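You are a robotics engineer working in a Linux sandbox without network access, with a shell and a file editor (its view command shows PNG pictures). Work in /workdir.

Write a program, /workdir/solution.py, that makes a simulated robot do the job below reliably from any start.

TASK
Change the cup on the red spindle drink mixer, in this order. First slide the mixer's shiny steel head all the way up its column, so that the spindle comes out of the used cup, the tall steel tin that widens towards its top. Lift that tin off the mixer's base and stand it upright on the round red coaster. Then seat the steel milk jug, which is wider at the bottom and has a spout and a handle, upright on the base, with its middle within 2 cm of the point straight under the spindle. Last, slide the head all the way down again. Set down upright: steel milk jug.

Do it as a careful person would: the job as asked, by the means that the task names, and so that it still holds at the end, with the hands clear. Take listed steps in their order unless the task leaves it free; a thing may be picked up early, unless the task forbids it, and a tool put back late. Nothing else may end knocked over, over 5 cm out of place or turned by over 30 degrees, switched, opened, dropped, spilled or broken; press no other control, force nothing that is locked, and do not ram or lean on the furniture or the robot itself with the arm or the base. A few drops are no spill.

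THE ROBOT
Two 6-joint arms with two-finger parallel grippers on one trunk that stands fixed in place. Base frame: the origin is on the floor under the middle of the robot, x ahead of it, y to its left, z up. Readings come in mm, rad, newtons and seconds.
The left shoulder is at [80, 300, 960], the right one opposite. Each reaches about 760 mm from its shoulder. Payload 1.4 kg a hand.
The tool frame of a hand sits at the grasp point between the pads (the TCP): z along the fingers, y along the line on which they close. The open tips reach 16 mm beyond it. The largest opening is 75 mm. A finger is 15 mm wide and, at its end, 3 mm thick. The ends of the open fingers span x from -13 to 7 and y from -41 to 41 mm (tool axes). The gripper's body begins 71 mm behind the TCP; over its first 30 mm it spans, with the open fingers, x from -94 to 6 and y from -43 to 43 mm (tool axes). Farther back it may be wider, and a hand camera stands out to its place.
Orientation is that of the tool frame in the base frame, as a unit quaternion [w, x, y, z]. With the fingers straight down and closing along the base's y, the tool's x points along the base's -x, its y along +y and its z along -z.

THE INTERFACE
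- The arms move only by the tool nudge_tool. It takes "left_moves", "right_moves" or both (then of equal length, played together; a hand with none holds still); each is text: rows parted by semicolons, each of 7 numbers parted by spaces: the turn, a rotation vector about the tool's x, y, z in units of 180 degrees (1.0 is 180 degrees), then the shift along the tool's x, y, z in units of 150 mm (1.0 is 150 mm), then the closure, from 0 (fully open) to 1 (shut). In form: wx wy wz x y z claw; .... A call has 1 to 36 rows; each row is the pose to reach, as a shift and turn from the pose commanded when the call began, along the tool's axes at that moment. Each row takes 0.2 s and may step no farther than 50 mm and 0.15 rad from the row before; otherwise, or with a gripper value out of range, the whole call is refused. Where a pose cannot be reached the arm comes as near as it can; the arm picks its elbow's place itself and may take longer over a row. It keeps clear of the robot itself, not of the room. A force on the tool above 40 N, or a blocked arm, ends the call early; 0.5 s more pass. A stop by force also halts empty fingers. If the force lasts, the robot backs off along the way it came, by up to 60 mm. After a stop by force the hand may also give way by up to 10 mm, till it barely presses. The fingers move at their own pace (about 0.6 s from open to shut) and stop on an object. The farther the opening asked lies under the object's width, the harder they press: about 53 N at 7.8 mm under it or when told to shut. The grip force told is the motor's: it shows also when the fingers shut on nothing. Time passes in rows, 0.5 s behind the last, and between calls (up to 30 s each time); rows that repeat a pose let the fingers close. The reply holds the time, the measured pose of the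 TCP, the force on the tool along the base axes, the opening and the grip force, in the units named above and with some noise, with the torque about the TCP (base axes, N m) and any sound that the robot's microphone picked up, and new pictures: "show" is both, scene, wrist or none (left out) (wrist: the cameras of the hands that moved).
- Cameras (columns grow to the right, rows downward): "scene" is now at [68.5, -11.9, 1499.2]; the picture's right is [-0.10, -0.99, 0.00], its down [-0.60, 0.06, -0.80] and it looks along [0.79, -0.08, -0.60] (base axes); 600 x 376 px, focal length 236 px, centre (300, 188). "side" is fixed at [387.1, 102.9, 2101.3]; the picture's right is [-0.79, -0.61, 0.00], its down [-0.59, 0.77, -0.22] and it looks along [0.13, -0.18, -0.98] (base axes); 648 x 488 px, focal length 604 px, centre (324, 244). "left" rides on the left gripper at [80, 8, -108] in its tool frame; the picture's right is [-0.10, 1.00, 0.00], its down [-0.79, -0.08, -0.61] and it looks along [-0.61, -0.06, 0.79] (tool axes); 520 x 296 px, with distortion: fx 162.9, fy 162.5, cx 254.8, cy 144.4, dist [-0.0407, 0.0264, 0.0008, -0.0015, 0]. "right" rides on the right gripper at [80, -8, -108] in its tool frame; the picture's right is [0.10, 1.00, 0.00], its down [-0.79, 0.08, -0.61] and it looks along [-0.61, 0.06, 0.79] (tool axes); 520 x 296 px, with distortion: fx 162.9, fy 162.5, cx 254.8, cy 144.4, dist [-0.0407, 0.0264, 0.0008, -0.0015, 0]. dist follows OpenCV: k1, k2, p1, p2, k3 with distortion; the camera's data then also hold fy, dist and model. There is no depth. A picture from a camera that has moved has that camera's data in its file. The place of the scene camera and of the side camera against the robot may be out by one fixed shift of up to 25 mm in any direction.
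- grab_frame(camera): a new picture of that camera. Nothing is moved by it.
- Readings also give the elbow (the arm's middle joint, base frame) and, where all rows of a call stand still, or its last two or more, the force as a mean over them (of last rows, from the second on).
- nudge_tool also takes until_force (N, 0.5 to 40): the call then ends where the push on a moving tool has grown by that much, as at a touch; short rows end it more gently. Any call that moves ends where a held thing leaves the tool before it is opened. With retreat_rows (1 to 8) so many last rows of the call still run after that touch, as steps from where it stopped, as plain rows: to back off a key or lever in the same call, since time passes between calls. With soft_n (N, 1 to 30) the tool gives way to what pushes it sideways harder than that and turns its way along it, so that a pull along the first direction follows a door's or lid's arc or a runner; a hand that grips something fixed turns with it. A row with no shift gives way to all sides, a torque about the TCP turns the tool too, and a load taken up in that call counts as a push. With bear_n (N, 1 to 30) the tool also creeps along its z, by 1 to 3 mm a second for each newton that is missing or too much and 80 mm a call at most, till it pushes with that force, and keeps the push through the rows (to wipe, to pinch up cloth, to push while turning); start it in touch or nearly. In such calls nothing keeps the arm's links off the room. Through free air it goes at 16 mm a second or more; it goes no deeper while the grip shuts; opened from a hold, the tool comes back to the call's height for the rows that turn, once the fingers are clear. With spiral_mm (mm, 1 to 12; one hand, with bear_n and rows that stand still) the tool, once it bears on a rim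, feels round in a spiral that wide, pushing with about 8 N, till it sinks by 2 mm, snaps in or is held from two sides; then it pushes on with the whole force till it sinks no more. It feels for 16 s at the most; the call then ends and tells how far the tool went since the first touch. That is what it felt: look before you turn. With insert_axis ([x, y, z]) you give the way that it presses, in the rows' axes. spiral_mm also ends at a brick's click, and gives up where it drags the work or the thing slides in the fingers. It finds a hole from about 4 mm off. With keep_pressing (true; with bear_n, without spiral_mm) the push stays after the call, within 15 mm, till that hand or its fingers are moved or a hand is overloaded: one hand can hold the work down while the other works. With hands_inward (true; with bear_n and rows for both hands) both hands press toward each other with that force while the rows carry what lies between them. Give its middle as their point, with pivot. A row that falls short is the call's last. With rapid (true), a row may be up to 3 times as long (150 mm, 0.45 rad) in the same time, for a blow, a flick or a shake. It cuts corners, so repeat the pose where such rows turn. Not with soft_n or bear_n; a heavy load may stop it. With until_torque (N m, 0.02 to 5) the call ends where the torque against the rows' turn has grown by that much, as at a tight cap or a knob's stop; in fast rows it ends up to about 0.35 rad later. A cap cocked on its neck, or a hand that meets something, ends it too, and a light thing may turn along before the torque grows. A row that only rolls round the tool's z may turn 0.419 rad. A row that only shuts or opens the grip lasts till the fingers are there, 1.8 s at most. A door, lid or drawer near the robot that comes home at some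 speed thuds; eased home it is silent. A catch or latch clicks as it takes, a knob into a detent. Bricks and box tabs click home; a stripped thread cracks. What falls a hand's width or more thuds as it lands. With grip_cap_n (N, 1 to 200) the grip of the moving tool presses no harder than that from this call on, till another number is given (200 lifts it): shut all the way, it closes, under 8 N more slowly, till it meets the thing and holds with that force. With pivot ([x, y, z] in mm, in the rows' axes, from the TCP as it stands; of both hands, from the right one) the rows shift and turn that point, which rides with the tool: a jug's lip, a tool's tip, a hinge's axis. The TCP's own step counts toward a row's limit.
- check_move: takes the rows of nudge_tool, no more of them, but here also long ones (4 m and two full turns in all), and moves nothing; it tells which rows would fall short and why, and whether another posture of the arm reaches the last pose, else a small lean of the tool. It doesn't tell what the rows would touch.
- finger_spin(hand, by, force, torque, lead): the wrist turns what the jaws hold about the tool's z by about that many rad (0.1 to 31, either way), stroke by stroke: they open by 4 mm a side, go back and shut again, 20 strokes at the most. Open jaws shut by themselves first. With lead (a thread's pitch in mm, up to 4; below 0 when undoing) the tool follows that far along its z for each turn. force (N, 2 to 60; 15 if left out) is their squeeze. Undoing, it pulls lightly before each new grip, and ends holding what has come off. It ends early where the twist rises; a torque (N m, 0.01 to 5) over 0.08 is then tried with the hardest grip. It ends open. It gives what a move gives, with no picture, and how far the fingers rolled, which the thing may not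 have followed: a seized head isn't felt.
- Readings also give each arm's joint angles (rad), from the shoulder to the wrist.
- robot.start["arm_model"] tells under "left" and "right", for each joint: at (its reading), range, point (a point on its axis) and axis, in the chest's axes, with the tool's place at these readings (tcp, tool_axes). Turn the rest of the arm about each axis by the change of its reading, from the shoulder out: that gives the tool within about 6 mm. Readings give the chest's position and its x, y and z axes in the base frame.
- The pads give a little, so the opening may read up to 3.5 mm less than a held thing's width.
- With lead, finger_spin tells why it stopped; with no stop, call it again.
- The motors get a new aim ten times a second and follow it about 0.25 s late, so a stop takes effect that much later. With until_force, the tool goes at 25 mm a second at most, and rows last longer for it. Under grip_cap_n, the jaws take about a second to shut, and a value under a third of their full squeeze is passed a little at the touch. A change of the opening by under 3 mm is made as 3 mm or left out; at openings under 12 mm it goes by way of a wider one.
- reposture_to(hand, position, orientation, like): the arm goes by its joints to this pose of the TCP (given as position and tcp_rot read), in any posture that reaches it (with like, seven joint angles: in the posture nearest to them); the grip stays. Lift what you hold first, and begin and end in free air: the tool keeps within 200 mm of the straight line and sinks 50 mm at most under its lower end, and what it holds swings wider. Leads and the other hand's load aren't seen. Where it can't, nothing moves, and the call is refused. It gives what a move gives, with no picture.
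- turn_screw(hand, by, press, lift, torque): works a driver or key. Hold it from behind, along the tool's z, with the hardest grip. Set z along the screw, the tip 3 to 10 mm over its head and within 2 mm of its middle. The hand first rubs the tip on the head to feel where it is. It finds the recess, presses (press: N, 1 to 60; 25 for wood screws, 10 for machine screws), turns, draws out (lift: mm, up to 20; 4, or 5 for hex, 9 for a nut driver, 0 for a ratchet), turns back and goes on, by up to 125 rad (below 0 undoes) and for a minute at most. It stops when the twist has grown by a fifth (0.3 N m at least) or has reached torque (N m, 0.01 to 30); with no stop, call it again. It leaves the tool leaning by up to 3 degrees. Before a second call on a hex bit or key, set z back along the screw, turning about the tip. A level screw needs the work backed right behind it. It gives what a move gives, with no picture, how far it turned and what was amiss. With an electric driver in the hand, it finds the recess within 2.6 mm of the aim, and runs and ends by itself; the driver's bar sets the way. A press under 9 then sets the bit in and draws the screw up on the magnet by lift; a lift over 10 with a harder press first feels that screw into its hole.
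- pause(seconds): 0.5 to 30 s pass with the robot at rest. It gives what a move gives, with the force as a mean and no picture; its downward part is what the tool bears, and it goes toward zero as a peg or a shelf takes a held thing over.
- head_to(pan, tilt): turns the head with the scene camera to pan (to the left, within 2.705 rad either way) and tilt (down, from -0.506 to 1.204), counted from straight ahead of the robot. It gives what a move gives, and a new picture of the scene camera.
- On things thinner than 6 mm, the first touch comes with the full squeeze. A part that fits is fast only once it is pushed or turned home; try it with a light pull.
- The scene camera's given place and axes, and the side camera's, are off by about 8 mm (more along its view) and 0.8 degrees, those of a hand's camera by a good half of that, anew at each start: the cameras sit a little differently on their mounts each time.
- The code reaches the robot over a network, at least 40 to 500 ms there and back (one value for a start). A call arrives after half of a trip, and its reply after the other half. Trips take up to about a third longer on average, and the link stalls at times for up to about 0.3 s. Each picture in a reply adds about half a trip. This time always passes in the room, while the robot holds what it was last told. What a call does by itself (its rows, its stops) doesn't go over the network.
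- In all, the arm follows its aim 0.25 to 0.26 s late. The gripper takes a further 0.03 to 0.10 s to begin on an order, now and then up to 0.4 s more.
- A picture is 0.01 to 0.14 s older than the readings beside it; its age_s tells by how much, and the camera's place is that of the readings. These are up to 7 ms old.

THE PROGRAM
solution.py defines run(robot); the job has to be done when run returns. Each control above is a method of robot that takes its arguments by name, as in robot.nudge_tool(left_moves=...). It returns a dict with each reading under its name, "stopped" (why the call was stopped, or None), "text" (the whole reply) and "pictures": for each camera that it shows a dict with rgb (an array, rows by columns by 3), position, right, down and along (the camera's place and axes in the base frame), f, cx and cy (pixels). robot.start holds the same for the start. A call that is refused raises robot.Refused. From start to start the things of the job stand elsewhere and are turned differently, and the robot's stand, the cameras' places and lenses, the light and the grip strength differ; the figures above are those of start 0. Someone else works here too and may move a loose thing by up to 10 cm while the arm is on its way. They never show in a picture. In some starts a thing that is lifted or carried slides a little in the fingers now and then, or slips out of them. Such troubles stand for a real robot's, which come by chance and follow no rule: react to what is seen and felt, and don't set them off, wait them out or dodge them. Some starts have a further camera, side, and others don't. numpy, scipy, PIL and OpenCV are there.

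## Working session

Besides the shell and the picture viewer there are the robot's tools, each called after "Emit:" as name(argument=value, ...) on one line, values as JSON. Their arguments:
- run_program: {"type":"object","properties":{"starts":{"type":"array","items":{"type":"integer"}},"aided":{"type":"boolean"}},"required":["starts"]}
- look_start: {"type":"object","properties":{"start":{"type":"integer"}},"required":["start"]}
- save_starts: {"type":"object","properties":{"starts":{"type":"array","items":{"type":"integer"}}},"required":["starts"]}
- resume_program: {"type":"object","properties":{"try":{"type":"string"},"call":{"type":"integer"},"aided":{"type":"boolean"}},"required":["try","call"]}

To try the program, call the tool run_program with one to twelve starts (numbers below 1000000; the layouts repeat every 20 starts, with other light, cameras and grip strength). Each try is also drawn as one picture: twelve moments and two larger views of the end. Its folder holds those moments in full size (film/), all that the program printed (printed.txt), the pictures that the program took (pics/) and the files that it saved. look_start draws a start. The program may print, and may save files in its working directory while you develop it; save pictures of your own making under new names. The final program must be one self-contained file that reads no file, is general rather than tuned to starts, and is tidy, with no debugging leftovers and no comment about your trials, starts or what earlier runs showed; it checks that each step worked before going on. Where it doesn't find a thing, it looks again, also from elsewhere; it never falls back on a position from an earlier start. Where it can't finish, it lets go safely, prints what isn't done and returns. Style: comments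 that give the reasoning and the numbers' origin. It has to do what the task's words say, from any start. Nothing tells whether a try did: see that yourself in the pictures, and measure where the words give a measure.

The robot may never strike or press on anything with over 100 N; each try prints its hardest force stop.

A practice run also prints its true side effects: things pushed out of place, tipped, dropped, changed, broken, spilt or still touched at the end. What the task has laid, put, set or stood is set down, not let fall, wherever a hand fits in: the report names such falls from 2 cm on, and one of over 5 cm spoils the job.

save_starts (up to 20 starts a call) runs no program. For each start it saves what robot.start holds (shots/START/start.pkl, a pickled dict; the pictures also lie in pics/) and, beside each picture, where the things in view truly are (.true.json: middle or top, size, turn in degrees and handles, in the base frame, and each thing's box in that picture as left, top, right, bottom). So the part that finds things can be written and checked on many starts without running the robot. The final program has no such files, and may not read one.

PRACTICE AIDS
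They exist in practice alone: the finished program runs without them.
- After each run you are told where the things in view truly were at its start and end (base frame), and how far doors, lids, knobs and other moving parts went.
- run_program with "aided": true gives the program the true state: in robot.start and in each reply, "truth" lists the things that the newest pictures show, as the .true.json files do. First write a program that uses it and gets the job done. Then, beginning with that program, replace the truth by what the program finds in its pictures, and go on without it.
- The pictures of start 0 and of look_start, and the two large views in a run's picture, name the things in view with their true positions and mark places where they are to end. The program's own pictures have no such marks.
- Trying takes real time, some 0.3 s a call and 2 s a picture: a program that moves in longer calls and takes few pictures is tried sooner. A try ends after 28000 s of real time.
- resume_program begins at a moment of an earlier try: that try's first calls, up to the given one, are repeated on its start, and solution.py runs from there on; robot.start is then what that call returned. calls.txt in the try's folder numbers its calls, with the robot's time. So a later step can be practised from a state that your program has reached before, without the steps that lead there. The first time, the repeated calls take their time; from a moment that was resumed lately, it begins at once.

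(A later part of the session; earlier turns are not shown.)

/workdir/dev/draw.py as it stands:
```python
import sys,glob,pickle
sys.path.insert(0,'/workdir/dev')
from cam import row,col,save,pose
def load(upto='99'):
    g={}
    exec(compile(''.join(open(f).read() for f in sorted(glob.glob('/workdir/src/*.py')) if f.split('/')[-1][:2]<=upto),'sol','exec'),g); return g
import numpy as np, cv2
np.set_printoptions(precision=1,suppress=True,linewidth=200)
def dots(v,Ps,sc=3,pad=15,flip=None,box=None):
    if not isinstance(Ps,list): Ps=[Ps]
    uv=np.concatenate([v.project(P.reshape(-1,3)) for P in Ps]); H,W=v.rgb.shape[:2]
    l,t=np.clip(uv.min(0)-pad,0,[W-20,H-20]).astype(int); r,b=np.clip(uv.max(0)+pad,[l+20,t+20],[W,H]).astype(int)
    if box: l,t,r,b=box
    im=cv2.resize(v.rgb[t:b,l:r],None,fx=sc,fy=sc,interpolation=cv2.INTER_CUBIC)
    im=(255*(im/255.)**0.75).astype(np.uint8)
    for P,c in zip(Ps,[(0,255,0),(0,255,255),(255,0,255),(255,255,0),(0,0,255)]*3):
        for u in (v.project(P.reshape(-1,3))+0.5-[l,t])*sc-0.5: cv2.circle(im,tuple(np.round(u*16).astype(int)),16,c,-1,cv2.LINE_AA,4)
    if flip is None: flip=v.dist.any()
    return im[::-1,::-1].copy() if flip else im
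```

```bash
cd /workdir; cat src/60_plan.py
```

```text
class Grasp:
    """A hold on a vessel. Offset and axes give the tool against its foot while the hand points straight ahead.

    Each kind tells the jaws' OPENING on the way to it, the least and most
    that they read while it HOLDS, and the RISKS of its pitches: how readily
    each lets go. Its entry and exit are ways back and up from the hold.
    """

    # The shut hand, as faces (normal in tool axes with y unsigned, distance): the tips,
    # under side and top, the fingers' slanting backs and sides, and the body's sides.
    FACES = np.array([(0, 0, 1, 16), (1, 0, 0, 7), (-1, 0, 0, 94),
                      (-0.73, 0, 0.68, 20), (0, 0.96, 0.29, 7.5), (0, 1, 0, 35)])

    def __init__(self, arm, vessel, pitch):
        self.arm, self.vessel, self.pitch = arm, vessel, pitch
        self.risk = self.RISKS[pitch]
        self.cost = 900 * (self.risk - 1)  # like all costs, in mm of way
        self.axes = attitude(0, pitch)
        self.handle = None

    def pose(self, foot, yaw, back=0.0, up=0.0):
        turned = spin(yaw)
        return foot + turned @ (self.offset + np.array([-back, 0, up])), turned @ self.axes

    def foot(self):
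        """Where the vessel's foot is by the hand's pose, and the hand's yaw."""
        place, axes = self.arm.pose()
        turned = axes @ self.axes.T
        return place - turned @ self.offset, bearing(turned[:, 0])

    def handle_cost(self, handle):
        """For the vessel's handle at an angle from the hand's yaw."""
        return np.zeros(np.shape(handle))

    def hanging(self, hangs):
        """The foot's shift and the vessel's axes for each hang: a shift, a lean aside and ahead, and a yaw."""
        lean = turn(np.radians(hangs[:, 3:] * (1, 1, 0)))
        return self.offset + hangs[:, :3] - lean @ self.offset, lean @ spin(hangs[:, 5])

    def placed(self, hangs):
        """For each hang: the vessel's foot and axes on the bench, by the hand's pose."""
        shift, axes = self.hanging(hangs)
        place, tool = self.arm.pose()
        turned = tool @ self.axes.T
        return place + (shift - self.offset) @ turned.T, turned @ axes

    def holding(self, hang):
        """This grasp as it is with the vessel hanging so; its height then goes by the foot's low edge."""
        (shift,), (axes,) = self.hanging(hang[None])
        held = copy.copy(self)
        held.offset = self.offset - shift + self.vessel.foot * flat(axes[:, 2]) * UP
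        held.handle = hang[5] if self.vessel is JUG else None
        return held

    def aim(self, goal, yaw):
        """Where the foot is to stand: the jug's two middles go to either side of the spindle."""
        return goal - (0 * heading(yaw) if self.handle is None else Jug.MIDDLE / 2 * heading(yaw + self.handle))

    def parts(self, back=0.0, up=0.0):
        """The hand's low parts as balls against the vessel's foot: its camera, stalk and fingers."""
        balls = [((80, 8 * self.arm.side, -108), 26), ((40, 0, -120), 26)]
        for y in (-self.HOLDS[0] / 2, self.HOLDS[0] / 2):
            balls += [((-15, y, -55), 30), ((-5, y, 0), 15)]
        return [(self.offset + np.array([-back, 0, up]) + self.axes @ c - r * UP, r) for c, r in balls]

    def spindle_cost(self, bench, feet, yaws, opening):
        """Grows as the hand nears the raised spindle. The faces overstate the fingers by about 5 mm,
        and the soft arm gives way to a brush of 12 more."""
        place, axes = self.pose(feet, yaws)
        points, radii = bench.overhead()
        near = flat(place - points[0]) < 200
        local = (points - place[near, None]) @ axes[near]
        local[..., 1] = np.abs(local[..., 1]) - opening / 2
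        outside = (local @ self.FACES[:, :3].T - self.FACES[:, 3]).max(-1)
        between = np.minimum(-local[..., 1], local[..., 2] + 65)  # the room between the fingers ends at the body
        gap = np.full(len(feet), np.inf)
        gap[near] = (np.maximum(outside, between) - radii).min(-1)
        return np.where(gap > -17, np.maximum(6 - gap, 0) ** 2 / 10, np.inf)


class Pinch(Grasp):
    """On the tin's rim, since the tin is too wide for the jaws where the hand can get at it.

    The fingers point along the wall, on its left (side 1) or right (-1), one inside and one outside.
    """

    OPENING = 28.0
    HOLDS = 1, 18  # flat pads on the round wall read 2 to 14 mm; empty, under 1
    RISKS = {45: 1.0, 35: 1.05, 25: 1.2, 20: 2.0, 17: 4.0}  # shallow ones reach farther, but hold less wall
    SETTLES = 4, 2.5, 4, 2, 5, 0  # the spread of its hang

    def __init__(self, arm, side, pitch):
        super().__init__(arm, TIN, pitch)
        self.cost += 60 * (side != arm.side)
        # A flat finger can lie along as much of the round wall as bulges by 4.6 mm; the steeper, the deeper it gets.
        slope = np.tan(np.radians(pitch))
        depth = min(np.sqrt(8 * 4.6 * TIN.rim) * slope, 26)
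        self.axes = turn([-side * np.arctan2(TIN.rim - TIN.foot, TIN.height), 0, 0]) @ self.axes
        # The pads press on a triangle of wall. Its middle, a third of the way back from the tip,
        # has to lie where the wall runs along the fingers, or they squeeze the tin away.
        tip = np.array([depth / slope / 3, side * (TIN.radius(TIN.height - depth / 2) - 4), TIN.height - depth])
        self.offset = tip - self.axes @ np.array([5.0, 0.0, 16.0])
        self.entry, self.exit = (22, depth + 10), (22, depth + 12)


class Clasp(Grasp):
    """Round the jug's neck, which is 4 mm narrower than the open jaws. It hangs upright so."""

    OPENING = Arm.WIDEST
    HOLDS = 62, 74
    RISKS = {20: 1.0, 30: 1.05, 12: 1.1}
    SETTLES = 4, 1.5, 4, 1.5, 2, 8
    DEPTH = 19.0

    def __init__(self, arm, pitch):
        super().__init__(arm, JUG, pitch)
        # The pads' lower edge, 7 mm under the TCP, crosses the jug's widest line 20 mm behind the tips.
        self.offset = np.array([2.0, 0, JUG.height - self.DEPTH + 7])
        # The fingers come along themselves, as a brush then only nudges the jug between them;
        # they leave upwards, where it is narrower.
        self.entry, self.exit = 42 * self.axes[::2, 2] * (1, -1), (4, self.DEPTH + 8)

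    def handle_cost(self, handle):
        """The handle has to point along the fingers, either way, or it meets their tips."""
        apart = np.abs(wrap(2 * np.asarray(handle, float)) / 2)
        return np.where(apart <= 42, apart ** 2 / 10 + 500 * (apart > 35), np.inf)


def grasps(arm, vessel):
    if vessel is JUG:
        return [Clasp(arm, pitch) for pitch in Clasp.RISKS]
    return [Pinch(arm, side, pitch) for side in (1, -1) for pitch in Pinch.RISKS]


class Ways:
    """Where a grasp can take its vessel: a lattice of places on the counter and yaws of the hand.

    The vessel is carried low, so that it stays upright if it slips: each
    state has the least lift that clears what stands there, and lift costs.
    """

    STEP = 15
    YAWS = np.arange(-60, 61, 10)
    MARGIN = 18  # the arm's lag, and the doubt in where things stand
    HOVER = 20

    def __init__(self, grasp, bench, spare):
        self.grasp, self.bench = grasp, bench
        vessel, relief, seat = grasp.vessel, bench.relief(without=grasp.vessel), bench.place[MIXER]
        xs, ys = (np.arange(low + (at - low) % self.STEP, high, self.STEP)
                  for low, high, at in ((380, 790, seat[0]), (-450, 460, seat[1])))
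        self.shape = len(xs), len(ys), len(self.YAWS)
        states = grid(xs, ys, self.YAWS)
        self.feet, self.yaws = states * (1, 1, 0) + COUNTER * UP, states[:, 2]
        turned = spin(self.yaws)

        def needed(parts):
            tops = [relief.highest(self.feet + turned @ low, r + self.MARGIN) for low, r in parts]
            return np.max([np.where(top > 0, top - low[2], -np.inf) for top, (low, _) in zip(tops, parts)], 0)

        body = [(z * UP, max(vessel.radius(z), vessel.radius(z + 45))) for z in (0, 45, 90)]
        if grasp.handle is not None:
            body.append((63 * heading(grasp.handle) + 30 * UP, 12))
        hand, body = needed(grasp.parts()), needed(body)
        under = flat(self.feet - seat) < vessel.reach + Head.AGITATOR + self.MARGIN + 1.5 * self.STEP
        self.lift = np.maximum(np.maximum(hand, body), 0) + np.where(under, self.low_hover(vessel), self.HOVER)
        lifted = self.feet + self.lift[:, None] * UP
        # 10 mm more leave room for the command, which leads by the load.
        self.open = grasp.arm.reaches(*grasp.pose(lifted + 10 * UP, self.yaws), spare)
        self.open &= ~under | (self.lift <= BASE_HEIGHT + self.low_hover(vessel) + 1)
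        cost = self.lift / self.HOVER + grasp.spindle_cost(bench, lifted, self.yaws, np.mean(grasp.HOLDS))
        cost += relief.highest(self.feet, vessel.reach + 2 * self.MARGIN) > self.lift
        cost += 20 * ~relief.on_counter(self.feet, 20)
        self.open &= np.isfinite(cost)
        cost *= grasp.risk

        self.awkward = 0.1 * (self.yaws - bearing(self.feet - grasp.arm.shoulder)) ** 2
        self.hand_fits = self.open & (np.maximum(hand, needed(grasp.parts(60, 30))) < -5)
        self.may_stand = self.hand_fits & (body < 0) & relief.on_counter(self.feet, vessel.foot + 15)
        self.may_stand &= relief.highest(self.feet, vessel.foot + 2 * self.MARGIN) == 0  # the foot may swing out

        index = np.arange(len(states)).reshape(self.shape)
        padded = np.pad(np.where(self.open.reshape(self.shape), index, -1), 1, constant_values=-1)
        starts, ends, costs = [], [], []
        for step in grid(*[(-1, 0, 1)] * 3).astype(int):
            end = padded[tuple(slice(1 + s, 1 + s + n) for s, n in zip(step, self.shape))].ravel()
            start = np.flatnonzero(self.open & (end >= 0) & step.any())
            starts.append(start)
            ends.append(end[start])
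            costs.append(np.linalg.norm(step * (self.STEP, self.STEP, 10)) * (cost[start] + cost[end[start]]) / 2)
        self.edges = [np.concatenate(part) for part in (costs, starts, ends)]

    @staticmethod
    def low_hover(vessel):
        """Under the raised spindle: a third of the gap between it and the rim."""
        return (Head.TIP + Head.TRAVEL - vessel.height) / 3

    def ends(self, places):
        """The states in which the hand can come and go at a place (or one for each yaw), and what that costs."""
        yaws = self.YAWS.astype(float)
        places = np.broadcast_to(places, (len(yaws), 3))
        states = np.argmin(flat(self.feet - places[:, None]), 1) + np.arange(len(yaws))
        cost = self.awkward[states] + 50 * self.grasp.spindle_cost(self.bench, places, yaws, self.grasp.OPENING)
        fits = self.hand_fits[states] & np.isfinite(cost)
        return states[fits], cost[fits]

    def nearest(self, place, yaw):
        """The open state next to a pose, or None if that is over two steps away."""
        off = np.where(self.open, np.hypot(flat(self.feet - place), self.yaws - yaw), np.inf)
        return np.argmin(off) if off.min() < 2 * self.STEP else None

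    def costs(self, starts, before=0.0):
        """The least cost to each state from any of the starts, with what was spent before them; and the state it comes from."""
        n = len(self.feet)  # one more node, from which all starts are reached
        entries = np.broadcast_to(before + 1, len(starts)), np.full(len(starts), n), starts
        costs, *nodes = map(np.concatenate, zip(self.edges, entries))
        costs, previous = dijkstra(coo_matrix((costs, nodes), shape=(n + 1, n + 1)), indices=n, return_predecessors=True)
        return costs[:n], previous

    def path(self, start, end):
        """From one (foot, yaw) to over another. Each state is as high as its neighbours need."""
        first, last = self.nearest(*start), self.nearest(*end)
        if first is None or last is None:
            raise Trouble("an end of the way is out of reach")
        states, previous = [last], self.costs([first])[1]
        while states[0] != first:
            if previous[states[0]] < 0:
                raise Trouble("the way is barred")
            states.insert(0, previous[states[0]])
        lifts = [self.lift[states[max(k - 1, 0):k + 2]].max() for k in range(len(states))]
        way = [start] + [(self.feet[s], self.yaws[s]) for s in states[1:-1]] + [end]
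        return [(foot * (1, 1, 0) + (COUNTER + lift) * UP, yaw)
                for (foot, yaw), lift in zip(way, lifts * 2)]


def plan_transfer(arms, bench, vessel, spare):
    """The best next carry as (grasp, yaw, stop, yaw at the end); stop is None if it ends at the goal.

    Where no arm can do it well in one, the vessel is stood at a stop or two
    and taken anew. Gives None if there is no way with so many mm of reach to spare.
    """
    place, goal, stop_cost, yaws = bench.place[vessel], bench.place[GOALS[vessel]], 1500, len(Ways.YAWS)
    choices = [(grasp, Ways(grasp, bench, spare)) for arm in arms for grasp in grasps(arm, vessel)]
    # What the rest costs from a stop at each place, for each direction of the handle: in one carry, then in two.
    handles = np.arange(0, 360, 10)
    onward = np.full((len(choices[0][1].feet) // yaws, len(handles)), np.inf)
    for _ in range(2):
        rest, starts = onward.min(1).repeat(yaws), []
        for grasp, ways in choices:
            after = np.where(ways.may_stand, rest + ways.awkward, np.inf)
            ends, cost = ways.ends(goal)
            after[ends] = cost
            ends = np.flatnonzero(np.isfinite(after))
            to_go = ways.costs(ends, after[ends])[0]
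            cost = np.where(ways.may_stand, to_go + stop_cost + grasp.cost + ways.awkward, np.inf).reshape(-1, yaws, 1)
            onward = np.minimum(onward, (cost + grasp.handle_cost(handles - Ways.YAWS[:, None])).min(1))
            for start, first in zip(*ways.ends(place)):
                first += grasp.cost + grasp.handle_cost(bench.yaw[vessel] - ways.yaws[start])
                starts.append((first + to_go[start], first, grasp, ways, ways.yaws[start]))
    # So far the handle took no room. The starts that look best are now worked out with it.
    best = (np.inf,)
    for guess, first, grasp, ways, yaw in sorted(starts, key=lambda start: start[0]):
        if guess > best[0] + 1000 or np.isinf(first):
            continue
        handle = wrap(bench.yaw[vessel] - yaw)
        if vessel is JUG:
            ways = Ways(grasp.holding(np.r_[np.zeros(5), handle]), bench, spare)
        start = ways.nearest(place, yaw)
        if start is None:
            continue
        cost = ways.costs([start], first)[0]
        options = [(cost[end] + last, grasp, yaw, None, ways.yaws[end])
                   for end, last in zip(*ways.ends(ways.grasp.aim(goal, Ways.YAWS)))]
        turned = np.round((handle + ways.yaws) / 10).astype(int) % len(handles)
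        cost = np.where(ways.may_stand, cost + ways.awkward + onward[np.arange(len(cost)) // yaws, turned], np.inf)
        end = np.argmin(cost)
        best = min(best, *options, (cost[end], grasp, yaw, ways.feet[end], ways.yaws[end]), key=lambda option: option[0])
    return best[1:] if np.isfinite(best[0]) else None
```

```bash
cd /workdir; cat src/75_steps.py src/79_job.py
```

```text
class Slide:
    """Slides the mixer's head to an end of its column, by the bar of its handle."""

    NEAR = 8  # the arm's readings tell the way along the column to within that

    def __init__(self, lookout, up):
        self.lookout, self.bench, self.up = lookout, lookout.bench, up
        self.arm = min(lookout.arms, key=lambda arm: flat(self.bench.place[MIXER] - arm.shoulder))
        self.ahead = heading(self.bench.yaw[MIXER])

    def bar(self):
        return self.bench.place[HEAD] + spin(self.bench.yaw[HEAD]) @ Head.BAR

    def run(self):
        arm, bench = self.arm, self.bench
        self.lookout.sight(arm, MIXER, bench.yaw[MIXER])
        if not self.up and not bench.at_goal(JUG):
            raise Trouble("from close by, the jug isn't under the spindle")
        # The fingers close above and below the bar. Pointing them up a little lengthens the reach,
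        # of which some is needed for the command: it leads by 80 mm while the head is pushed up.
        top = self.bar() + (Head.TRAVEL - bench.head_lift() + 80) * UP
        for pitch in (-5, -15):
            axes = attitude(bench.yaw[MIXER], pitch, -90 * arm.side)
            if arm.reaches(top, axes):
                break
        arm.spread(45)
        try:
            arm.travel((self.bar() - 110 * self.ahead, axes), within=6)
            view = arm.look()
            self.lookout.align(arm, view, [HEAD, MIXER], (7, 7, 7))
            arm.move((self.bar() - 45 * self.ahead, axes), within=4)
            arm.move((self.bar() - 4 * self.ahead, axes), within=3, speed=50)
            if not 6 < arm.grip(0) < 15:  # the bar is 12 mm thick
                raise Trouble("the fingers didn't shut on the bar of the mixer's head")
            arm.relax()
            self.push()
        finally:
            arm.relax()
            arm.grip(45)
            place, axes = arm.pose()
            arm.move((place - np.clip(110 + (place - self.bar()) @ self.ahead, 0, 130) * self.ahead, axes), speed=80)

    def left(self):
        lift = self.bench.head_lift()
        return Head.TRAVEL - lift if self.up else lift

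    def push(self):
        """Strokes along the column, until the head is felt at the end of its travel."""
        arm, bench = self.arm, self.bench
        way, stops = 1 if self.up else -1, 0
        # The head moves at about 17 N upwards and 4 N downwards: friction, and its own weight.
        force = 18 if self.up else -6
        (origin, axes), joints, lift = arm.read(), arm.joints(), bench.head_lift()

        def pushing(z, share):
            return arm.chain.leading(origin * (1, 1, 0) + z * UP, axes, share * force * UP, joints)

        for _ in range(14):
            z, left = arm.read()[0][2], self.left()
            # It jumps ahead by 10 to 17 mm as it breaks free, so the strokes are that much short of the end.
            stroke = way * np.clip(left - 12, np.clip(left + 6, 6, 12), 50)
            # A lead that bent the soft wrist would tip the mixer, so each command is that for a plain force.
            rows = [pushing(z, share) for share in np.sin(np.linspace(0, np.pi / 2, 15)[1:])]
            rows += [pushing(z + part * stroke, 1) for part in np.minimum(np.arange(1, 16) / 14, 1)]
            rows += [pushing(z + stroke, share) for share in np.linspace(1, 0, 8)[1:]]
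            stopped = False
            try:
                arm.play(rows)
            except Trouble:
                # Against the end stop, push and friction together can pass the arm's force limit.
                # The arm then backs off and takes the head along, so another stroke has to follow.
                stopped, stops = True, stops + 1
                if left > 25 or stops > 2:
                    raise
            now = arm.read()[0][2]
            bench.place[HEAD] = bench.place[MIXER] + (lift + now - origin[2]) * UP
            if self.left() <= (2 if stops else -2):
                return
            if way * (now - z) < 1.5 and not stopped:
                if left <= self.NEAR:
                    return
                force += 2 * way
                if abs(force) > (26 if self.up else 14):
                    break
        raise Trouble(f"the mixer's head stopped {bench.head_lift():.0f} mm up its column")


class Carry:
    """Takes a vessel and stands it at its goal, or at a stop on the way."""

    def __init__(self, lookout, vessel):
        self.lookout, self.bench, self.vessel, self.goal = lookout, lookout.bench, vessel, GOALS[vessel]
        self.hang = None
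        self.plan()

    def plan(self):
        # An arm's error shrinks as it straightens, so where need be it is asked for more than it seems to have.
        for self.spare in (6, -6, -18):
            plan = plan_transfer(self.lookout.arms, self.bench, self.vessel, self.spare)
            if plan is not None:
                self.grasp, self.yaw, self.stop, self.end_yaw = plan
                self.arm, self.held = self.grasp.arm, self.grasp
                return
        raise Trouble(f"no arm has a clear way for the {self.vessel.name}")

    def run(self):
        arm, bench, lookout, vessel = self.arm, self.bench, self.lookout, self.vessel
        lookout.sight(arm, vessel, self.yaw)
        if bench.at_goal(vessel):
            return
        self.plan()  # anew, with what the closer look has shown
        if self.arm is not arm:
            return
        end_shift = None
        if self.stop is None and flat(bench.place[self.goal] - bench.place[vessel]) > 80:
            # The vessel will block the hand's view, so the goal is sighted beforehand.
            shift = arm.shift
            lookout.sight(arm, self.goal, self.end_yaw)
            end_shift, arm.shift = arm.shift, shift
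        lookout.sight(arm, vessel, self.yaw)
        self.hover()
        origin, shift = bench.place[vessel], arm.shift
        try:
            self.take()
            try:
                self.bring(self.target, self.end_yaw, shift if end_shift is None else end_shift)
            except Trouble:
                if self.holds():
                    self.bring(lambda yaw: origin, self.yaw, shift)
                raise
        finally:
            self.let_go()
        view = arm.face(bench.place[vessel if self.stop is not None else self.goal], self.end_yaw)
        if bench.over_base(bench.place[vessel]):
            lookout.align(arm, view, [MIXER], (3, 3, 3))
        lookout.refine(view, vessel)

    def target(self, yaw):
        return self.held.aim(self.bench.place[self.goal], yaw) if self.stop is None else self.stop

    def hover(self):
        """A last look, from just before and above the rim: the steeper, the surer its range."""
        arm, foot = self.arm, self.bench.place[self.vessel]
        if self.bench.over_base(foot):
            pose = self.grasp.pose(foot, self.yaw, back=50, up=35)
        else:
            place = self.grasp.pose(foot, self.yaw, back=35, up=65)[0]
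            poses = [(place, attitude(self.yaw, pitch)) for pitch in (45, 35, 25, self.grasp.pitch)]
            pose = next((pose for pose in poses if arm.reaches(*pose)), poses[-1])
        arm.move(pose, within=6)
        self.lookout.align(arm, arm.look(), [self.vessel], (4, 5, 4))

    def holds(self):
        least, most = self.grasp.HOLDS
        return self.arm.claw == 1 and least < self.arm.reading("opening") < most

    def take(self):
        arm, grasp, foot = self.arm, self.grasp, self.bench.place[self.vessel]
        arm.spread(grasp.OPENING)
        arm.move(grasp.pose(foot, self.yaw, *grasp.entry), within=2.5, speed=60)
        if self.vessel is JUG:
            # There are just 2 mm to spare on each side. From here the picture is sure across, not in range.
            view = arm.look()
            shift, score = self.bench.displacement(view, [JUG], (2, 4, 3))
            if score > Bench.FAINT:
                arm.correct(view, shift)
            arm.move(grasp.pose(foot, self.yaw, *grasp.entry), within=2, speed=60)
        arm.move(grasp.pose(foot, self.yaw), within=2.5, speed=40)
        gripped = arm.grip(0)
        if not self.holds():
            raise Trouble(f"the fingers didn't shut on the {self.vessel.name}")
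        self.hang = np.r_[np.zeros(5), wrap(self.bench.yaw[self.vessel] - self.yaw)]
        self.held, arm.load = grasp.holding(self.hang), self.vessel.weight
        lift = Ways.low_hover(self.vessel) + 3 if self.bench.over_base(foot) else Ways.HOVER + 5
        arm.move(grasp.pose(foot + lift * UP, self.yaw), within=6, speed=40)
        self.check_hold()
        # The less wall lies in a pinch, the less it bulges. Settling takes up to 40 % of the opening.
        if arm.reading("opening") < gripped / 2:
            raise Trouble(f"the {self.vessel.name} has slid to the fingertips")
        self.measure()

    def check_hold(self):
        """Note where the vessel is, and make sure that it is still in the hand."""
        foot, yaw = self.held.foot()
        self.bench.place[self.vessel], self.bench.yaw[self.vessel] = foot, yaw + self.hang[5]
        if not self.holds():
            raise Trouble(f"the {self.vessel.name} has slipped out of the fingers")

    def measure(self):
        """How the vessel hangs in the grasp, from the hand's picture."""
        arm, grasp, vessel = self.arm, self.grasp, self.vessel
        view = arm.look(holding=(vessel.hull() - self.held.offset) @ grasp.axes)
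        doubt = np.array(grasp.SETTLES)

        def score(x, blur):  # x counts in spreads
            return vessel.fit(view, *grasp.placed(self.hang + x * doubt), blur) - 0.01 * (x ** 2).sum(1)

        guesses = grid(*[span(reach * bool(d), step) for d, reach, step in
                         zip(doubt, (3, 1.6, 2.2, 1, 1.8, 2), (1, 0.8, 0.75, 1, 0.6, 1))])
        self.hang = self.hang + doubt * search(score, guesses, 0.45 * (doubt > 0), starts=4)[0]
        self.held = grasp.holding(self.hang)

    def bring(self, target, yaw, end_shift):
        """Carry the vessel to just over target(yaw), in legs, looking about after each."""
        arm, way = self.arm, None
        while way is None or way:
            if way is None:
                ways = Ways(self.held, self.bench, self.spare - 12)
                yaw = min(ways.yaws[ways.ends(target(yaw))[0]], key=lambda other: abs(other - yaw), default=yaw)
                way = ways.path(self.held.foot(), (target(yaw), yaw))
            # A leg ends where the vessel is low again.
            count = next((n for n in range(7, len(way)) if way[n - 1][0][2] < COUNTER + 60), len(way))
            leg, way = way[:count], way[count:]
            # The arm's error goes over from that seen at the start to that seen at the end.
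            arm.shift = arm.shift + (end_shift - arm.shift) * len(leg) / (len(leg) + len(way))
            arm.move(*[self.held.pose(*state) for state in leg], within=7, speed=80)
            self.check_hold()
            if self.lookout.watch(arm, self.vessel):
                way = None
        self.measure()
        self.lookout.align_held(arm, self.vessel, *self.grasp.placed(self.hang[None]))
        arm.move(self.held.pose(target(yaw) + 12 * UP, yaw), within=2.5, speed=50)
        self.check_hold()

    def lower(self):
        """Down in short steps until the hand sinks no more. Friction also holds it at times, so the
        farther from where the foot should touch, the more steps have to gain nothing."""
        arm, still = self.arm, 0
        for _ in range(40):
            z = arm.read()[0][2]
            arm.glide([(arm.command[0] - 5 * UP, arm.command[1])], 30)
            self.check_hold()
            foot = self.bench.place[self.vessel]
            height = foot[2] - self.bench.grounded(self.vessel, foot)[2]
            still = still + 1 if z - arm.read()[0][2] < 1.5 else 0
            if still >= (1 if height < 4 else 2 if height < 9 else 4):
                return

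    def let_go(self):
        """Set down what is held, open, and draw the fingers out up and back."""
        arm, bench, grasp, vessel = self.arm, self.bench, self.grasp, self.vessel
        try:
            if self.holds() and self.hang is not None:
                self.lower()
        finally:
            if self.hang is not None:
                bench.place[vessel] = bench.grounded(vessel, bench.place[vessel])
            arm.relax()
            arm.grip(grasp.OPENING)
            (place, axes), back = arm.pose(), -heading(grasp.foot()[1])
            clear = place + grasp.exit[0] * back + grasp.exit[1] * UP
            arm.move((clear, axes), (clear + (62 - grasp.exit[0]) * back + 15 * UP, axes), speed=50)


class Job:
    """Looks, does the first thing that is still to be done, and looks again."""

    ROUNDS = 20  # a job with no trouble takes five or six
    REPEATS = 4  # so often the same trouble, and another try won't mend it

    def __init__(self, robot):
        link = Link(robot)
        self.arms, self.bench = (Arm(link, "left"), Arm(link, "right")), Bench()
        self.lookout = Lookout(link, self.arms, self.bench)
        self.pushed = None  # the end to which the head was last felt to go: True for the top

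    def undone(self):
        """What is left to do, in order, each with its step."""
        bench, steps = self.bench, []
        jug_done = bench.at_goal(JUG)
        if not jug_done and not (self.pushed is True and bench.head_lift() == Head.TRAVEL):
            steps.append(("slide the head up", lambda: self.slide(True)))
        if not bench.at_goal(TIN):
            steps.append(("stand the tin on the coaster", lambda: self.carry(TIN)))
        if not jug_done:
            steps.append(("seat the jug under the spindle", lambda: self.carry(JUG)))
        if not (jug_done and self.pushed is False and bench.head_lift() == 0):
            steps.append(("slide the head down", lambda: self.slide(False)))
        return steps

    def slide(self, up):
        Slide(self.lookout, up).run()
        self.pushed = up

    def carry(self, vessel):
        for arm in self.arms:
            if not arm.sighted:
                # How far an arm truly reaches decides where the other has to leave the vessel.
                near = min((MIXER, COASTER), key=lambda thing: flat(self.bench.place[thing] - arm.shoulder))
                self.lookout.sight(arm, near, 0)
                self.clear()
        if vessel is JUG and self.bench.over_base(self.bench.place[JUG]):
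            # A further grasp has its own risk, so each try at a better seat asks for less margin.
            self.bench.doubt = max(self.bench.doubt - 0.75, 0)
        Carry(self.lookout, vessel).run()

    def clear(self):
        """Park the arms: first straight back till the hand is before the mixer, then aside."""
        for arm in self.arms:
            place, axes = arm.pose()
            if place[2] < COUNTER + 30:
                # The hands start low before the counter's edge.
                arm.travel((place + (-40, 0, 150), attitude(0, 75)))
                arm.park()
            elif flat(place - arm.parking) > 50:
                front = self.bench.place[MIXER][0] - 170 if MIXER in self.bench.place else place[0]
                arm.travel((np.array([min(place[0], front), place[1], max(place[2], Arm.CRUISE)]), axes))
                arm.park()

    def run(self):
        """Gives what is left undone. A step that fails is tried anew from a fresh look."""
        left, troubles = ["all of it"], []
        for _ in range(self.ROUNDS):
            try:
                self.clear()
                self.lookout.survey()
                steps = self.undone()
                left = [name for name, _ in steps]
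                if not steps:
                    break
                steps[0][1]()
                troubles = []
            except Trouble as trouble:
                print(f"Trouble: {trouble}.")
                troubles.append(str(trouble))
                if troubles.count(str(trouble)) == self.REPEATS:
                    break
        try:
            self.clear()
        except Trouble as trouble:
            print(f"Trouble: {trouble}.")
        return left


def run(robot):
    left = Job(robot).run()
    print("Not done: " + "; ".join(left) + "." if left else "Done.")
```

```bash
cd /workdir; cat src/10_base.py src/50_bench.py src/70_lookout.py
```

```text
import copy

import cv2
import numpy as np
from scipy.optimize import least_squares
from scipy.sparse import coo_matrix
from scipy.sparse.csgraph import dijkstra
from scipy.spatial.transform import Rotation

UP = np.array([0.0, 0.0, 1.0])


def unit(v):
    v = np.asarray(v, float)
    return v / np.linalg.norm(v, axis=-1, keepdims=True)


def turn(rotvec):
    return Rotation.from_rotvec(rotvec).as_matrix()


def turn_between(a, b):
    """Rotation vector (base axes) that takes orientation a to b."""
    return Rotation.from_matrix(b @ a.T).as_rotvec()


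def heading(degrees):
    """Level unit vector, counted from straight ahead to the left."""
    a = np.radians(degrees)
    return np.stack([np.cos(a), np.sin(a), 0 * a], -1)


def spin(degrees):
    """Rotation about the plumb line; for an array of angles, one each."""
    return turn(np.radians(degrees)[..., None] * UP)


def flat(v):
    """Level length of a vector."""
    return np.hypot(v[..., 0], v[..., 1])


def bearing(v):
    return np.degrees(np.arctan2(v[..., 1], v[..., 0]))


def wrap(degrees):
    return (degrees + 180) % 360 - 180


def attitude(yaw, pitch, roll=0.0):
    """Tool axes for fingers that point along yaw and pitch degrees down.

    With no roll they close level and the hand's camera hangs underneath.
    """
    z = np.cos(np.radians(pitch)) * heading(yaw) - np.sin(np.radians(pitch)) * UP
    y = heading(yaw + 90)
    return np.column_stack([np.cross(y, z), y, z]) @ turn(UP * np.radians(roll))


def grid(*axes):
    """All combinations of the given values, one a row."""
    return np.stack(np.meshgrid(*axes, indexing="ij"), -1).reshape(-1, len(axes)).astype(float)


def span(half, step):
    n = int(round(half / step))
    return np.arange(-n, n + 1) * float(step)



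COUNTER = 900.0  # the bench's frame has the counter here; each camera is shifted to agree
MIXER, HEAD, COASTER, FINGERS = Mixer("mixer"), Head("mixer's head"), Coaster("coaster"), Fingers("fingers")
TIN = Vessel("tin", foot=30, rim=43, height=130, weight=1.3)
JUG = Jug("jug", foot=43.5, rim=34, height=110, weight=2.0)
GOALS = {TIN: COASTER, JUG: MIXER}
BASE_HEIGHT = -Mixer.BASE[2][0]


class Relief:
    """How high things stand over the counter, on a grid of 5 mm."""

    ORIGIN, CELL, SIZE = np.array([100.0, -700.0]), 5.0, (200, 280)

    def __init__(self, edge):
        self.edge = edge
        self.top = np.zeros(self.SIZE, np.float32)
        self.points = grid(*map(range, self.SIZE)).reshape(*self.SIZE, 2) * self.CELL + self.ORIGIN
        self._grown = {}

    def near(self, place, radius):
        return flat(self.points - place[:2]) <= radius

    def box(self, place, yaw, xs, ys):
        x, y = np.moveaxis((self.points - place[:2]) @ spin(yaw)[:2, :2], -1, 0)
        return (x >= xs[0]) & (x <= xs[1]) & (y >= ys[0]) & (y <= ys[1])

    def add(self, cells, height):
        self.top = np.maximum(self.top, np.float32(height) * cells)

    def highest(self, places, radius):
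        """The greatest height within a radius of each place."""
        n = int(round(radius / self.CELL))
        if n not in self._grown:
            self._grown[n] = cv2.dilate(self.top, cv2.getStructuringElement(cv2.MORPH_ELLIPSE, (2 * n + 1,) * 2))
        cells = np.clip(np.round((places[:, :2] - self.ORIGIN) / self.CELL), 0, np.subtract(self.SIZE, 1))
        return self._grown[n][tuple(cells.astype(int).T)]

    def on_counter(self, places, margin):
        return places[:, 0] > self.edge + margin


class Bench:
    """Where the things of the job are, and how to find them in a picture."""

    SEARCHED = grid(np.arange(390, 900, 6), span(540, 6), [COUNTER])  # all that the arms can reach
    # A thing in plain view scores 0.3 to 0.5, the best of the clutter about 0.2, a given empty place under 0.1.
    CLEAR, LIKELY, FAINT = 0.26, 0.18, 0.12
    TURNS = np.arange(0, 360, 6)

    def __init__(self):
        self.place, self.yaw = {}, dict.fromkeys((MIXER, HEAD, COASTER, TIN, JUG), 0.0)
        self.edge = None
        self.doubt = 3
        self.belief = np.zeros(len(self.TURNS))  # for each turn of the jug from its noted yaw

    def head_lift(self):
        return round(self.place[HEAD][2] - self.place[MIXER][2])

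    def set_lift(self, lift):
        """Pictures tell the head's lift within 10 mm; near an end of its travel it is taken to be there."""
        end = 0.0 if lift < Head.TRAVEL / 2 else Head.TRAVEL
        self.place[HEAD] = self.place[MIXER] + (end if abs(lift - end) < 15 else lift) * UP

    def at_goal(self, vessel):
        """The tin has to stand wholly on the coaster. The jug may be 20 mm off, less the camera's doubt.

        The jug has two middles, its body's and that with the handle: both count.
        """
        off = self.place[vessel] - self.place[GOALS[vessel]]
        if vessel is TIN:
            return flat(off) < Coaster.RADIUS - TIN.foot
        return max(flat(off), flat(off + Jug.MIDDLE * heading(self.yaw[JUG]))) < 20 - self.doubt

    def from_seat(self, places):
        return (places - self.place[MIXER]) @ spin(self.yaw[MIXER])

    def over_base(self, places):
        x, y, _ = np.moveaxis(self.from_seat(places), -1, 0)
        return (x > Mixer.BASE[0][0]) & (x < Mixer.BASE[0][1]) & (np.abs(y) < Mixer.BASE[1][1])

    def grounded(self, thing, places):
        """The places at the height where the thing would rest there."""
        rise = np.where(self.over_base(places), BASE_HEIGHT, 0.0)
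        if thing is COASTER:
            rise = rise + Coaster.THICK
        elif COASTER in self.place:
            rise = rise + Coaster.THICK * (flat(places - self.place[COASTER]) < Coaster.RADIUS)
        return places * (1, 1, 0) + (COUNTER + rise[..., None]) * UP

    def hull(self, vessel):
        return self.place[vessel] + vessel.hull() @ spin(self.yaw[vessel]).T

    def without_vessels(self, view):
        """To look for the coaster in: the vessels mirror its red, and one may stand on it."""
        return view.without(*[self.hull(vessel) for vessel in (TIN, JUG) if vessel in self.place])

    def find_mixer(self, view):
        """Place, yaw and score of the mixer; its height is left free, as that shows the camera's own."""
        guesses = grid(np.arange(400, 950, 10), span(600, 10), [COUNTER + BASE_HEIGHT], span(60, 15))
        # Points on the base's corners and the column, which a vessel on the seat hides only in part.
        probes = np.array([(-55, -55, 0), (-55, 55, 0), (20, -65, 0), (20, 65, 0), (80, 0, 150), (80, 0, 200)])
        pixels = view.project(guesses[:, None, :3] + probes @ spin(guesses[:, 3]).swapaxes(1, 2))
        guesses = guesses[view.sample(view.redness(), pixels).mean(1) > 0.45]
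        if not len(guesses):
            return None, 0.0, 0.0
        rough, _ = search(lambda x, blur: MIXER.fit(view, x[:, :3], spin(x[:, 3]), blur), guesses, (4, 4, 0, 2), 2)
        axes = sight_axes(view, rough[:3] + 60 * UP)
        x, score = search(lambda x, blur: MIXER.fit(view, rough[:3] + x[:, :3] @ axes, spin(x[:, 3]), blur),
                          grid(span(64, 8), span(12, 4), span(12, 4), rough[3] + span(4, 4)), (4, 2, 2, 1), 1)
        return rough[:3] + x[:3] @ axes, x[3], score

    def find_edge(self, view):
        """The counter's front: the first long edge across the picture, coming from the mixer."""
        seat = self.place[MIXER]
        xs = seat[0] - np.arange(100, 400, 2)
        lines = grid(xs, seat[1] + np.arange(0, 600, 10), [COUNTER]).reshape(len(xs), -1, 3)
        match, _ = view.match(lines, heading(90.0))
        found = np.flatnonzero(match.mean(1) > 0.4)
        return xs[found[0]] if len(found) else xs[0]

    def find_lift(self, view):
        """How far up the head is, and the score of that."""
        seat, turned = self.place[MIXER], spin(self.yaw[MIXER])
        x, score = search(lambda x, blur: HEAD.fit(view, seat + x, turned, blur),
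                          grid([0], span(3, 3), np.arange(-6, Head.TRAVEL + 9, 3)), (0, 1, 2), 1)
        return x[2], score

    def find(self, view, thing, around=None, radius=0):
        """Place and score of a loose thing: within a radius of a place, or anywhere."""
        places = self.SEARCHED
        if around is not None:
            step = min(radius / 4, 5)
            places = around + grid(span(radius, step), span(radius, step), [0])
        x, y, _ = self.from_seat(places).T
        places = self.grounded(thing, places[(np.abs(y) > 100) | (x < (-100 if thing is COASTER else 45)) | (x > 160)])
        if thing is COASTER:
            view = self.without_vessels(view)
            red = view.sample(view.redness(), view.project(places[:, None] + 35 * heading(np.arange(0, 360, 30))))
            places = places[red.mean(1) > 0.15]
        else:
            other = TIN if thing is JUG else JUG
            if other in self.place:
                places = places[flat(places - self.place[other]) > TIN.foot + JUG.foot - 10]
        if not len(places):
            return None, 0.0
        shape = JUG.body if thing is JUG else thing
        place, score = search(lambda x, blur: shape.fit(view, x, np.eye(3), blur), places, (2, 2, 0))
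        if thing is not JUG:
            return place, score
        x, score = search(lambda x, blur: JUG.fit(view, x[:, :3], spin(x[:, 3]), blur),
                          np.r_[place, 0] + grid(span(3, 3), span(3, 3), [0], self.TURNS), (2, 2, 0, 4), 0.7)
        return x[:3], score

    def see_handle(self, view, place):
        """Note which way the jug at this place is turned.

        From before it the body hides the handle, and the spout may pass for
        it. So earlier pictures count too, as much as two good ones (0.03 each)
        at most, and allowing for some 20 degrees that it has turned since.
        """
        x = grid(self.yaw[JUG] + self.TURNS, span(2, 2), span(2, 2), [0])
        scores = JUG.fit(view, place + x[:, 1:], spin(x[:, 0]), 0.7).reshape(len(self.TURNS), -1).max(1)
        drift = 0.01 * (wrap(self.TURNS[:, None] - self.TURNS) / 20) ** 2
        belief = scores + np.maximum((self.belief - drift).max(1), -0.06)
        best = np.argmax(belief)
        self.yaw[JUG] = wrap(self.yaw[JUG] + self.TURNS[best])
        self.belief = np.roll(belief - belief[best], -best)

    def note(self, view, thing, place):
        self.place[thing] = place
        if thing is JUG:
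            self.see_handle(view, place)

    def displacement(self, view, things, doubt):
        """How far from their places things show in a picture (one shift for all), and the score there.

        Doubt is the spread to expect, in mm: along the line of sight, across it, and up.
        """
        first = things[0]
        axes = sight_axes(view, self.place[first] + (Head.BAR if first is HEAD else 60 * UP))
        if first is COASTER:
            view = self.without_vessels(view)

        def fit(x, blur):
            return sum(t.fit(view, self.place[t] + x @ axes, spin(self.yaw[t]), blur) for t in things)

        guesses = grid(*[span(2.5 * d, step) for d, step in zip(doubt, (8, 4, 4))])
        x, _ = search(lambda x, blur: fit(x, blur) - 0.01 * ((x / doubt) ** 2).sum(1), guesses, (3, 2, 2))
        return x @ axes, fit(x[None], 0)[0]

    def overhead(self):
        """Points up the raised spindle and head, and the radius at each: agitator, shaft, handle."""
        z = Head.TIP + np.arange(0, 250, 10)
        radii = np.select([z < Head.TIP + 25, z < Head.PROFILE[0][1]], [Head.AGITATOR, 4], 6 - Head.BAR[0])
        return self.place[MIXER] + (z[:, None] + Head.TRAVEL) * UP, radii

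    def relief(self, without):
        relief = Relief(self.edge)
        seat, yaw = self.place[MIXER], self.yaw[MIXER]
        # The back of the counter, from the column on, is where the bar's other things stand; some are
        # glass and hardly show. So all of it counts as a tumbler high, save where the job's things are.
        back = relief.box(seat, yaw, (70, 900), (-900, 900))
        back &= ~relief.box(seat, yaw, (0, Mixer.COLUMN[0][0]), Mixer.BASE[1])
        for thing in (COASTER, TIN, JUG):
            back &= ~relief.near(self.place[thing], 70)
        relief.add(back, 90)
        relief.add(relief.box(seat, yaw, *Mixer.BASE[:2]), BASE_HEIGHT)
        relief.add(relief.box(seat, yaw, *Mixer.COLUMN[:2]), 600)
        relief.add(relief.near(self.place[COASTER], Coaster.RADIUS), Coaster.THICK)
        for vessel in (TIN, JUG):
            if vessel is not without:
                cells = relief.near(self.place[vessel], vessel.reach)
                if vessel is JUG:
                    cells |= relief.box(self.place[JUG], self.yaw[JUG], (-45, Jug.HANDLE[:, 0].max()), (-14, 14))
                relief.add(cells, vessel.height + self.place[vessel][2] - COUNTER)
        return relief


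class Lookout:
    """Keeps the bench up to date with the head's camera, and sets the hands right by it."""

    GAZES = (0.0, 0.68), (-0.4, 0.75), (0.4, 0.75)  # pan and tilt; the first shows the raised head too
    MOVED = 15  # the head's camera places things within 8 mm

    def __init__(self, link, arms, bench):
        self.link, self.arms, self.bench = link, arms, bench
        self.errors = {}

    def scene(self, gaze):
        """The head's picture, levelled by the room's edges and shifted to agree on the mixer; None without it."""
        bench = self.bench
        view = View(self.link.call("head_to", pan=gaze[0], tilt=gaze[1])["pictures"]["scene"])
        if gaze in self.errors:
            level, shift = self.errors[gaze]
            view.axes = view.axes @ level
        else:
            found = view.room_turn(np.radians(grid(*[span(2, 2)] * 3)))
            level = np.eye(3) if found is None else turn(found)
            view.axes = view.axes @ level
            if MIXER in bench.place:
                shift, score = bench.displacement(view, [MIXER], (8, 6, 6))
            else:
                seat, yaw, score = bench.find_mixer(view)
            if score < 0.2:
                return None
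            if MIXER not in bench.place:
                shift = (seat[2] - COUNTER - BASE_HEIGHT) * UP
                bench.place[MIXER] = seat - shift
                bench.yaw[MIXER] = bench.yaw[HEAD] = yaw
            self.errors[gaze] = level, shift
        view.eye = view.eye - shift
        return view

    def views(self):
        """Pictures from more and more places: the head's gazes, then each hand's."""
        for gaze in self.GAZES:
            view = self.scene(gaze)
            if view is not None:
                yield view
        if MIXER in self.bench.place:
            for arm in self.arms:
                for y in (250, 0):
                    yield arm.face(np.array([self.bench.place[MIXER][0] - 80, y * arm.side, COUNTER]), 0)
                arm.park()

    def spot(self, view, thing, radius=None):
        """Whether the view shows the thing: still in its place, or clearly in another, which is then noted."""
        bench = self.bench
        known, stayed = bench.place.get(thing), 0.0
        if known is not None:
            place, score = bench.find(view, thing, known, 12)
            stayed = score if score and flat(place - known) <= self.MOVED else 0.0
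            if thing is JUG and stayed > Bench.CLEAR and not radius:
                bench.see_handle(view, place)
        place, score = bench.find(view, thing, known, radius) if radius else bench.find(view, thing)
        if score > max(Bench.CLEAR, stayed + 0.05) and (known is None or flat(place - known) > self.MOVED):
            bench.note(view, thing, place)
            return True
        # The tin hides most of the coaster that it stands on.
        covered = thing is COASTER and known is not None and flat(bench.place.get(TIN, 0) - known) < Coaster.RADIUS
        return stayed > Bench.FAINT or covered

    def survey(self):
        """Find all the things of the job. The arms are parked."""
        bench, missing, seen = self.bench, [HEAD, TIN, JUG, COASTER], []
        for view in self.views():
            seen.append(view)
            if bench.edge is None:
                bench.edge = bench.find_edge(view)
            if HEAD in missing:
                lift, score = bench.find_lift(view)
                if score > 0.08:
                    bench.set_lift(lift)
                    missing.remove(HEAD)
            missing = [thing for thing in missing if thing is HEAD or not self.spot(view, thing)]
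            if not missing:
                return
        if not seen or HEAD in missing:
            raise Trouble("no picture shows the mixer with its head")
        # Where no picture shows a thing clearly, the best of them has to do; a closer look comes before any grasp.
        for thing in missing:
            view, place, score = max(((view, *bench.find(view, thing)) for view in seen), key=lambda found: found[2])
            if score < Bench.LIKELY:
                raise Trouble(f"no picture shows the {thing.name}")
            bench.note(view, thing, place)

    def watch(self, arm, held):
        """With a vessel in hand: whether another loose thing has been moved."""
        view = self.scene(self.GAZES[0])
        if view is None:
            return False
        view = view.without(*arm.hulls(), self.bench.hull(held))
        things = [thing for thing in (TIN, JUG, COASTER) if thing is not held]
        before = [self.bench.place[thing] for thing in things]
        for thing in things:
            self.spot(view, thing, 110)
        return any(flat(self.bench.place[thing] - place) > 0 for thing, place in zip(things, before))

    def align(self, arm, view, things, doubt):
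        """Set an arm right by things that its picture shows. Doubt is as in Bench.displacement."""
        bench, thing = self.bench, things[0]
        shift, score = bench.displacement(view, things, doubt)
        gone = score < Bench.FAINT
        if thing not in (MIXER, HEAD):
            place, elsewhere = bench.find(view, thing, bench.place[thing], 110)
            gone = gone or (elsewhere > score + 0.05 and flat(place - shift - bench.place[thing]) > self.MOVED)
            if gone:
                del bench.place[thing]
        if gone:
            raise Trouble(f"the {arm.name} hand's camera doesn't show the {thing.name} where it stood")
        arm.correct(view, shift)

    def align_held(self, arm, vessel, foot, axes):
        """Set an arm right by the vessel that it holds: the head's camera sees that and the goal alike."""
        view = self.scene(self.GAZES[0])
        if view is None:
            return
        view, doubt = view.without(*arm.hulls()), np.array([6, 5, 3])
        shift, score = search(lambda x, blur: vessel.fit(view, foot + x, axes, blur) - 0.01 * ((x / doubt) ** 2).sum(1),
                              grid(span(15, 3), span(12, 3), [0]), (2, 2, 1), blur=0.7, starts=3)
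        if score > 0.04:  # the hand hides half of it or more
            arm.shift = arm.shift - shift

    def sight(self, arm, thing, yaw):
        """Face a thing and set the arm right by it; for one on the mixer's base, by the mixer."""
        bench = self.bench
        view = arm.face(bench.place[thing], yaw)
        # Unsighted, the arm and the head's camera disagree by up to 40 mm; from posture to posture, by 10.
        doubt = (10, 8, 7) if arm.sighted else (16, 16, 14)
        if bench.over_base(bench.place[thing]):
            self.align(arm, view, [MIXER], doubt)
            for vessel in (TIN, JUG):
                if bench.over_base(bench.place[vessel]):
                    self.refine(view, vessel)
            return
        if thing is JUG:
            place, score = bench.find(view, JUG, bench.place[JUG], 30)
            if score > Bench.LIKELY:
                bench.see_handle(view, place)
        self.align(arm, view, [thing], doubt)

    def refine(self, view, vessel):
        """Take a vessel's place from a hand's picture."""
        bench = self.bench
        expected = bench.place.pop(vessel)
        place, score = bench.find(view, vessel, expected, 45)
        if score < Bench.FAINT or (score < Bench.LIKELY and flat(place - expected) > self.MOVED):
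            raise Trouble(f"the hand's camera doesn't show the {vessel.name} where it should stand")
        bench.note(view, vessel, place)
```

```bash
cd /workdir; cat dev/g3.py dev/t3.py; ls runs | tail -15; ls dev
```

```text
from draw import *
g=load('79'); globals().update({k:v for k,v in g.items() if not k.startswith('__')})
def mk(e):
    v=View.__new__(View); v.__dict__.update(e['v']); v._fields={}; return v
TH={t.name:t for t in (TIN,JUG,MIXER,HEAD,COASTER)}
def bench(e):
    b=Bench(); b.place={TH[k]:p for k,p in e['place'].items()}; b.yaw={TH[k]:p for k,p in e['yaw'].items()}; return b
if __name__=='__main__':
  for f in sorted(glob.glob('/workdir/runs/016_*/ev.pkl')):
    for e in pickle.load(open(f,'rb')):
        if e['kind']=='disp' and e['things']==['coaster']:
            r=bench(e).displacement(mk(e),[COASTER],e['doubt']); print(f[-14:-7],e['r'][0],'%.2f'%e['r'][1],'->',r[0]-e['r'][0],'%.2f'%r[1])
from draw import *
g=load('60'); globals().update({k:v for k,v in g.items() if not k.startswith('__')})
S=pickle.load(open(f'shots/0/start.pkl','rb'))
class R: start=S
link=Link(R); arms=Arm(link,'left'),Arm(link,'right')
b=Bench(); M=np.array([670,-240,920.]); b.place={MIXER:M,TIN:np.array([527,252,905.]),COASTER:np.array([527,252,905.])}; b.edge=480
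for off,yaw in (((4,-2),-70),((6,-3),-57),((4,3),-40),((-20,-5),-40),((-5,18),-30),((5,-15),-30),((0,0),170),((10,10),20)):
    b.place[JUG]=M+[*off,0]; b.yaw[JUG]=yaw
    try: gr,y1,pl,y2=plan_transfer(arms,b,JUG,6); print(off,yaw,gr.arm.name,gr.pitch,y1,pl,y2,flush=True)
    except Trouble as e: print(off,yaw,e)
021_start93
021_start96
022_start87
023_start100
023_start101
023_start103
023_start110
023_start111
023_start113
023_start118
023_start85
023_start87
023_start93
023_start96
023_start97
a.png
a1.py
a2.py
a3.py
a4.py
a5.py
a6.py
a7.py
b.png
b1.py
b2.py
b3.py
b4.py
build.sh
c.png
cache.pkl
cache.py
calib.py
calib2.py
cam.py
data.py
draw.py
e1.py
e2.py
e3.py
e4.py
e5.py
e6.py
e7.py
e7a.py
e8.py
e9.py
f1.py
f2.py
f3.py
f4.py
f5.py
g.py
g1.py
g2.py
g3.py
g4.py
g5.py
g6.py
g7.py
g8.py
h1.py
h2.py
h3.py
h4.py
k1.py
k2.py
k3.py
kin.py
lib0.py
log.py
m0.png
m1.png
m2.png
m3.png
mont.py
p1.py
p2.py
p3.py
p4.py
p5.py
p6.py
p7.py
q4.py
r.py
r1.py
s.sh
shifts.pkl
src_ctx2
src_ctx5
src_ctx6
src_ctx7
t1.py
t2.py
t3.py
t4.py
t5.py
t6.py
tab.py
view.py
vp.py
y1.py
y2.py
y3.py
z.py
```

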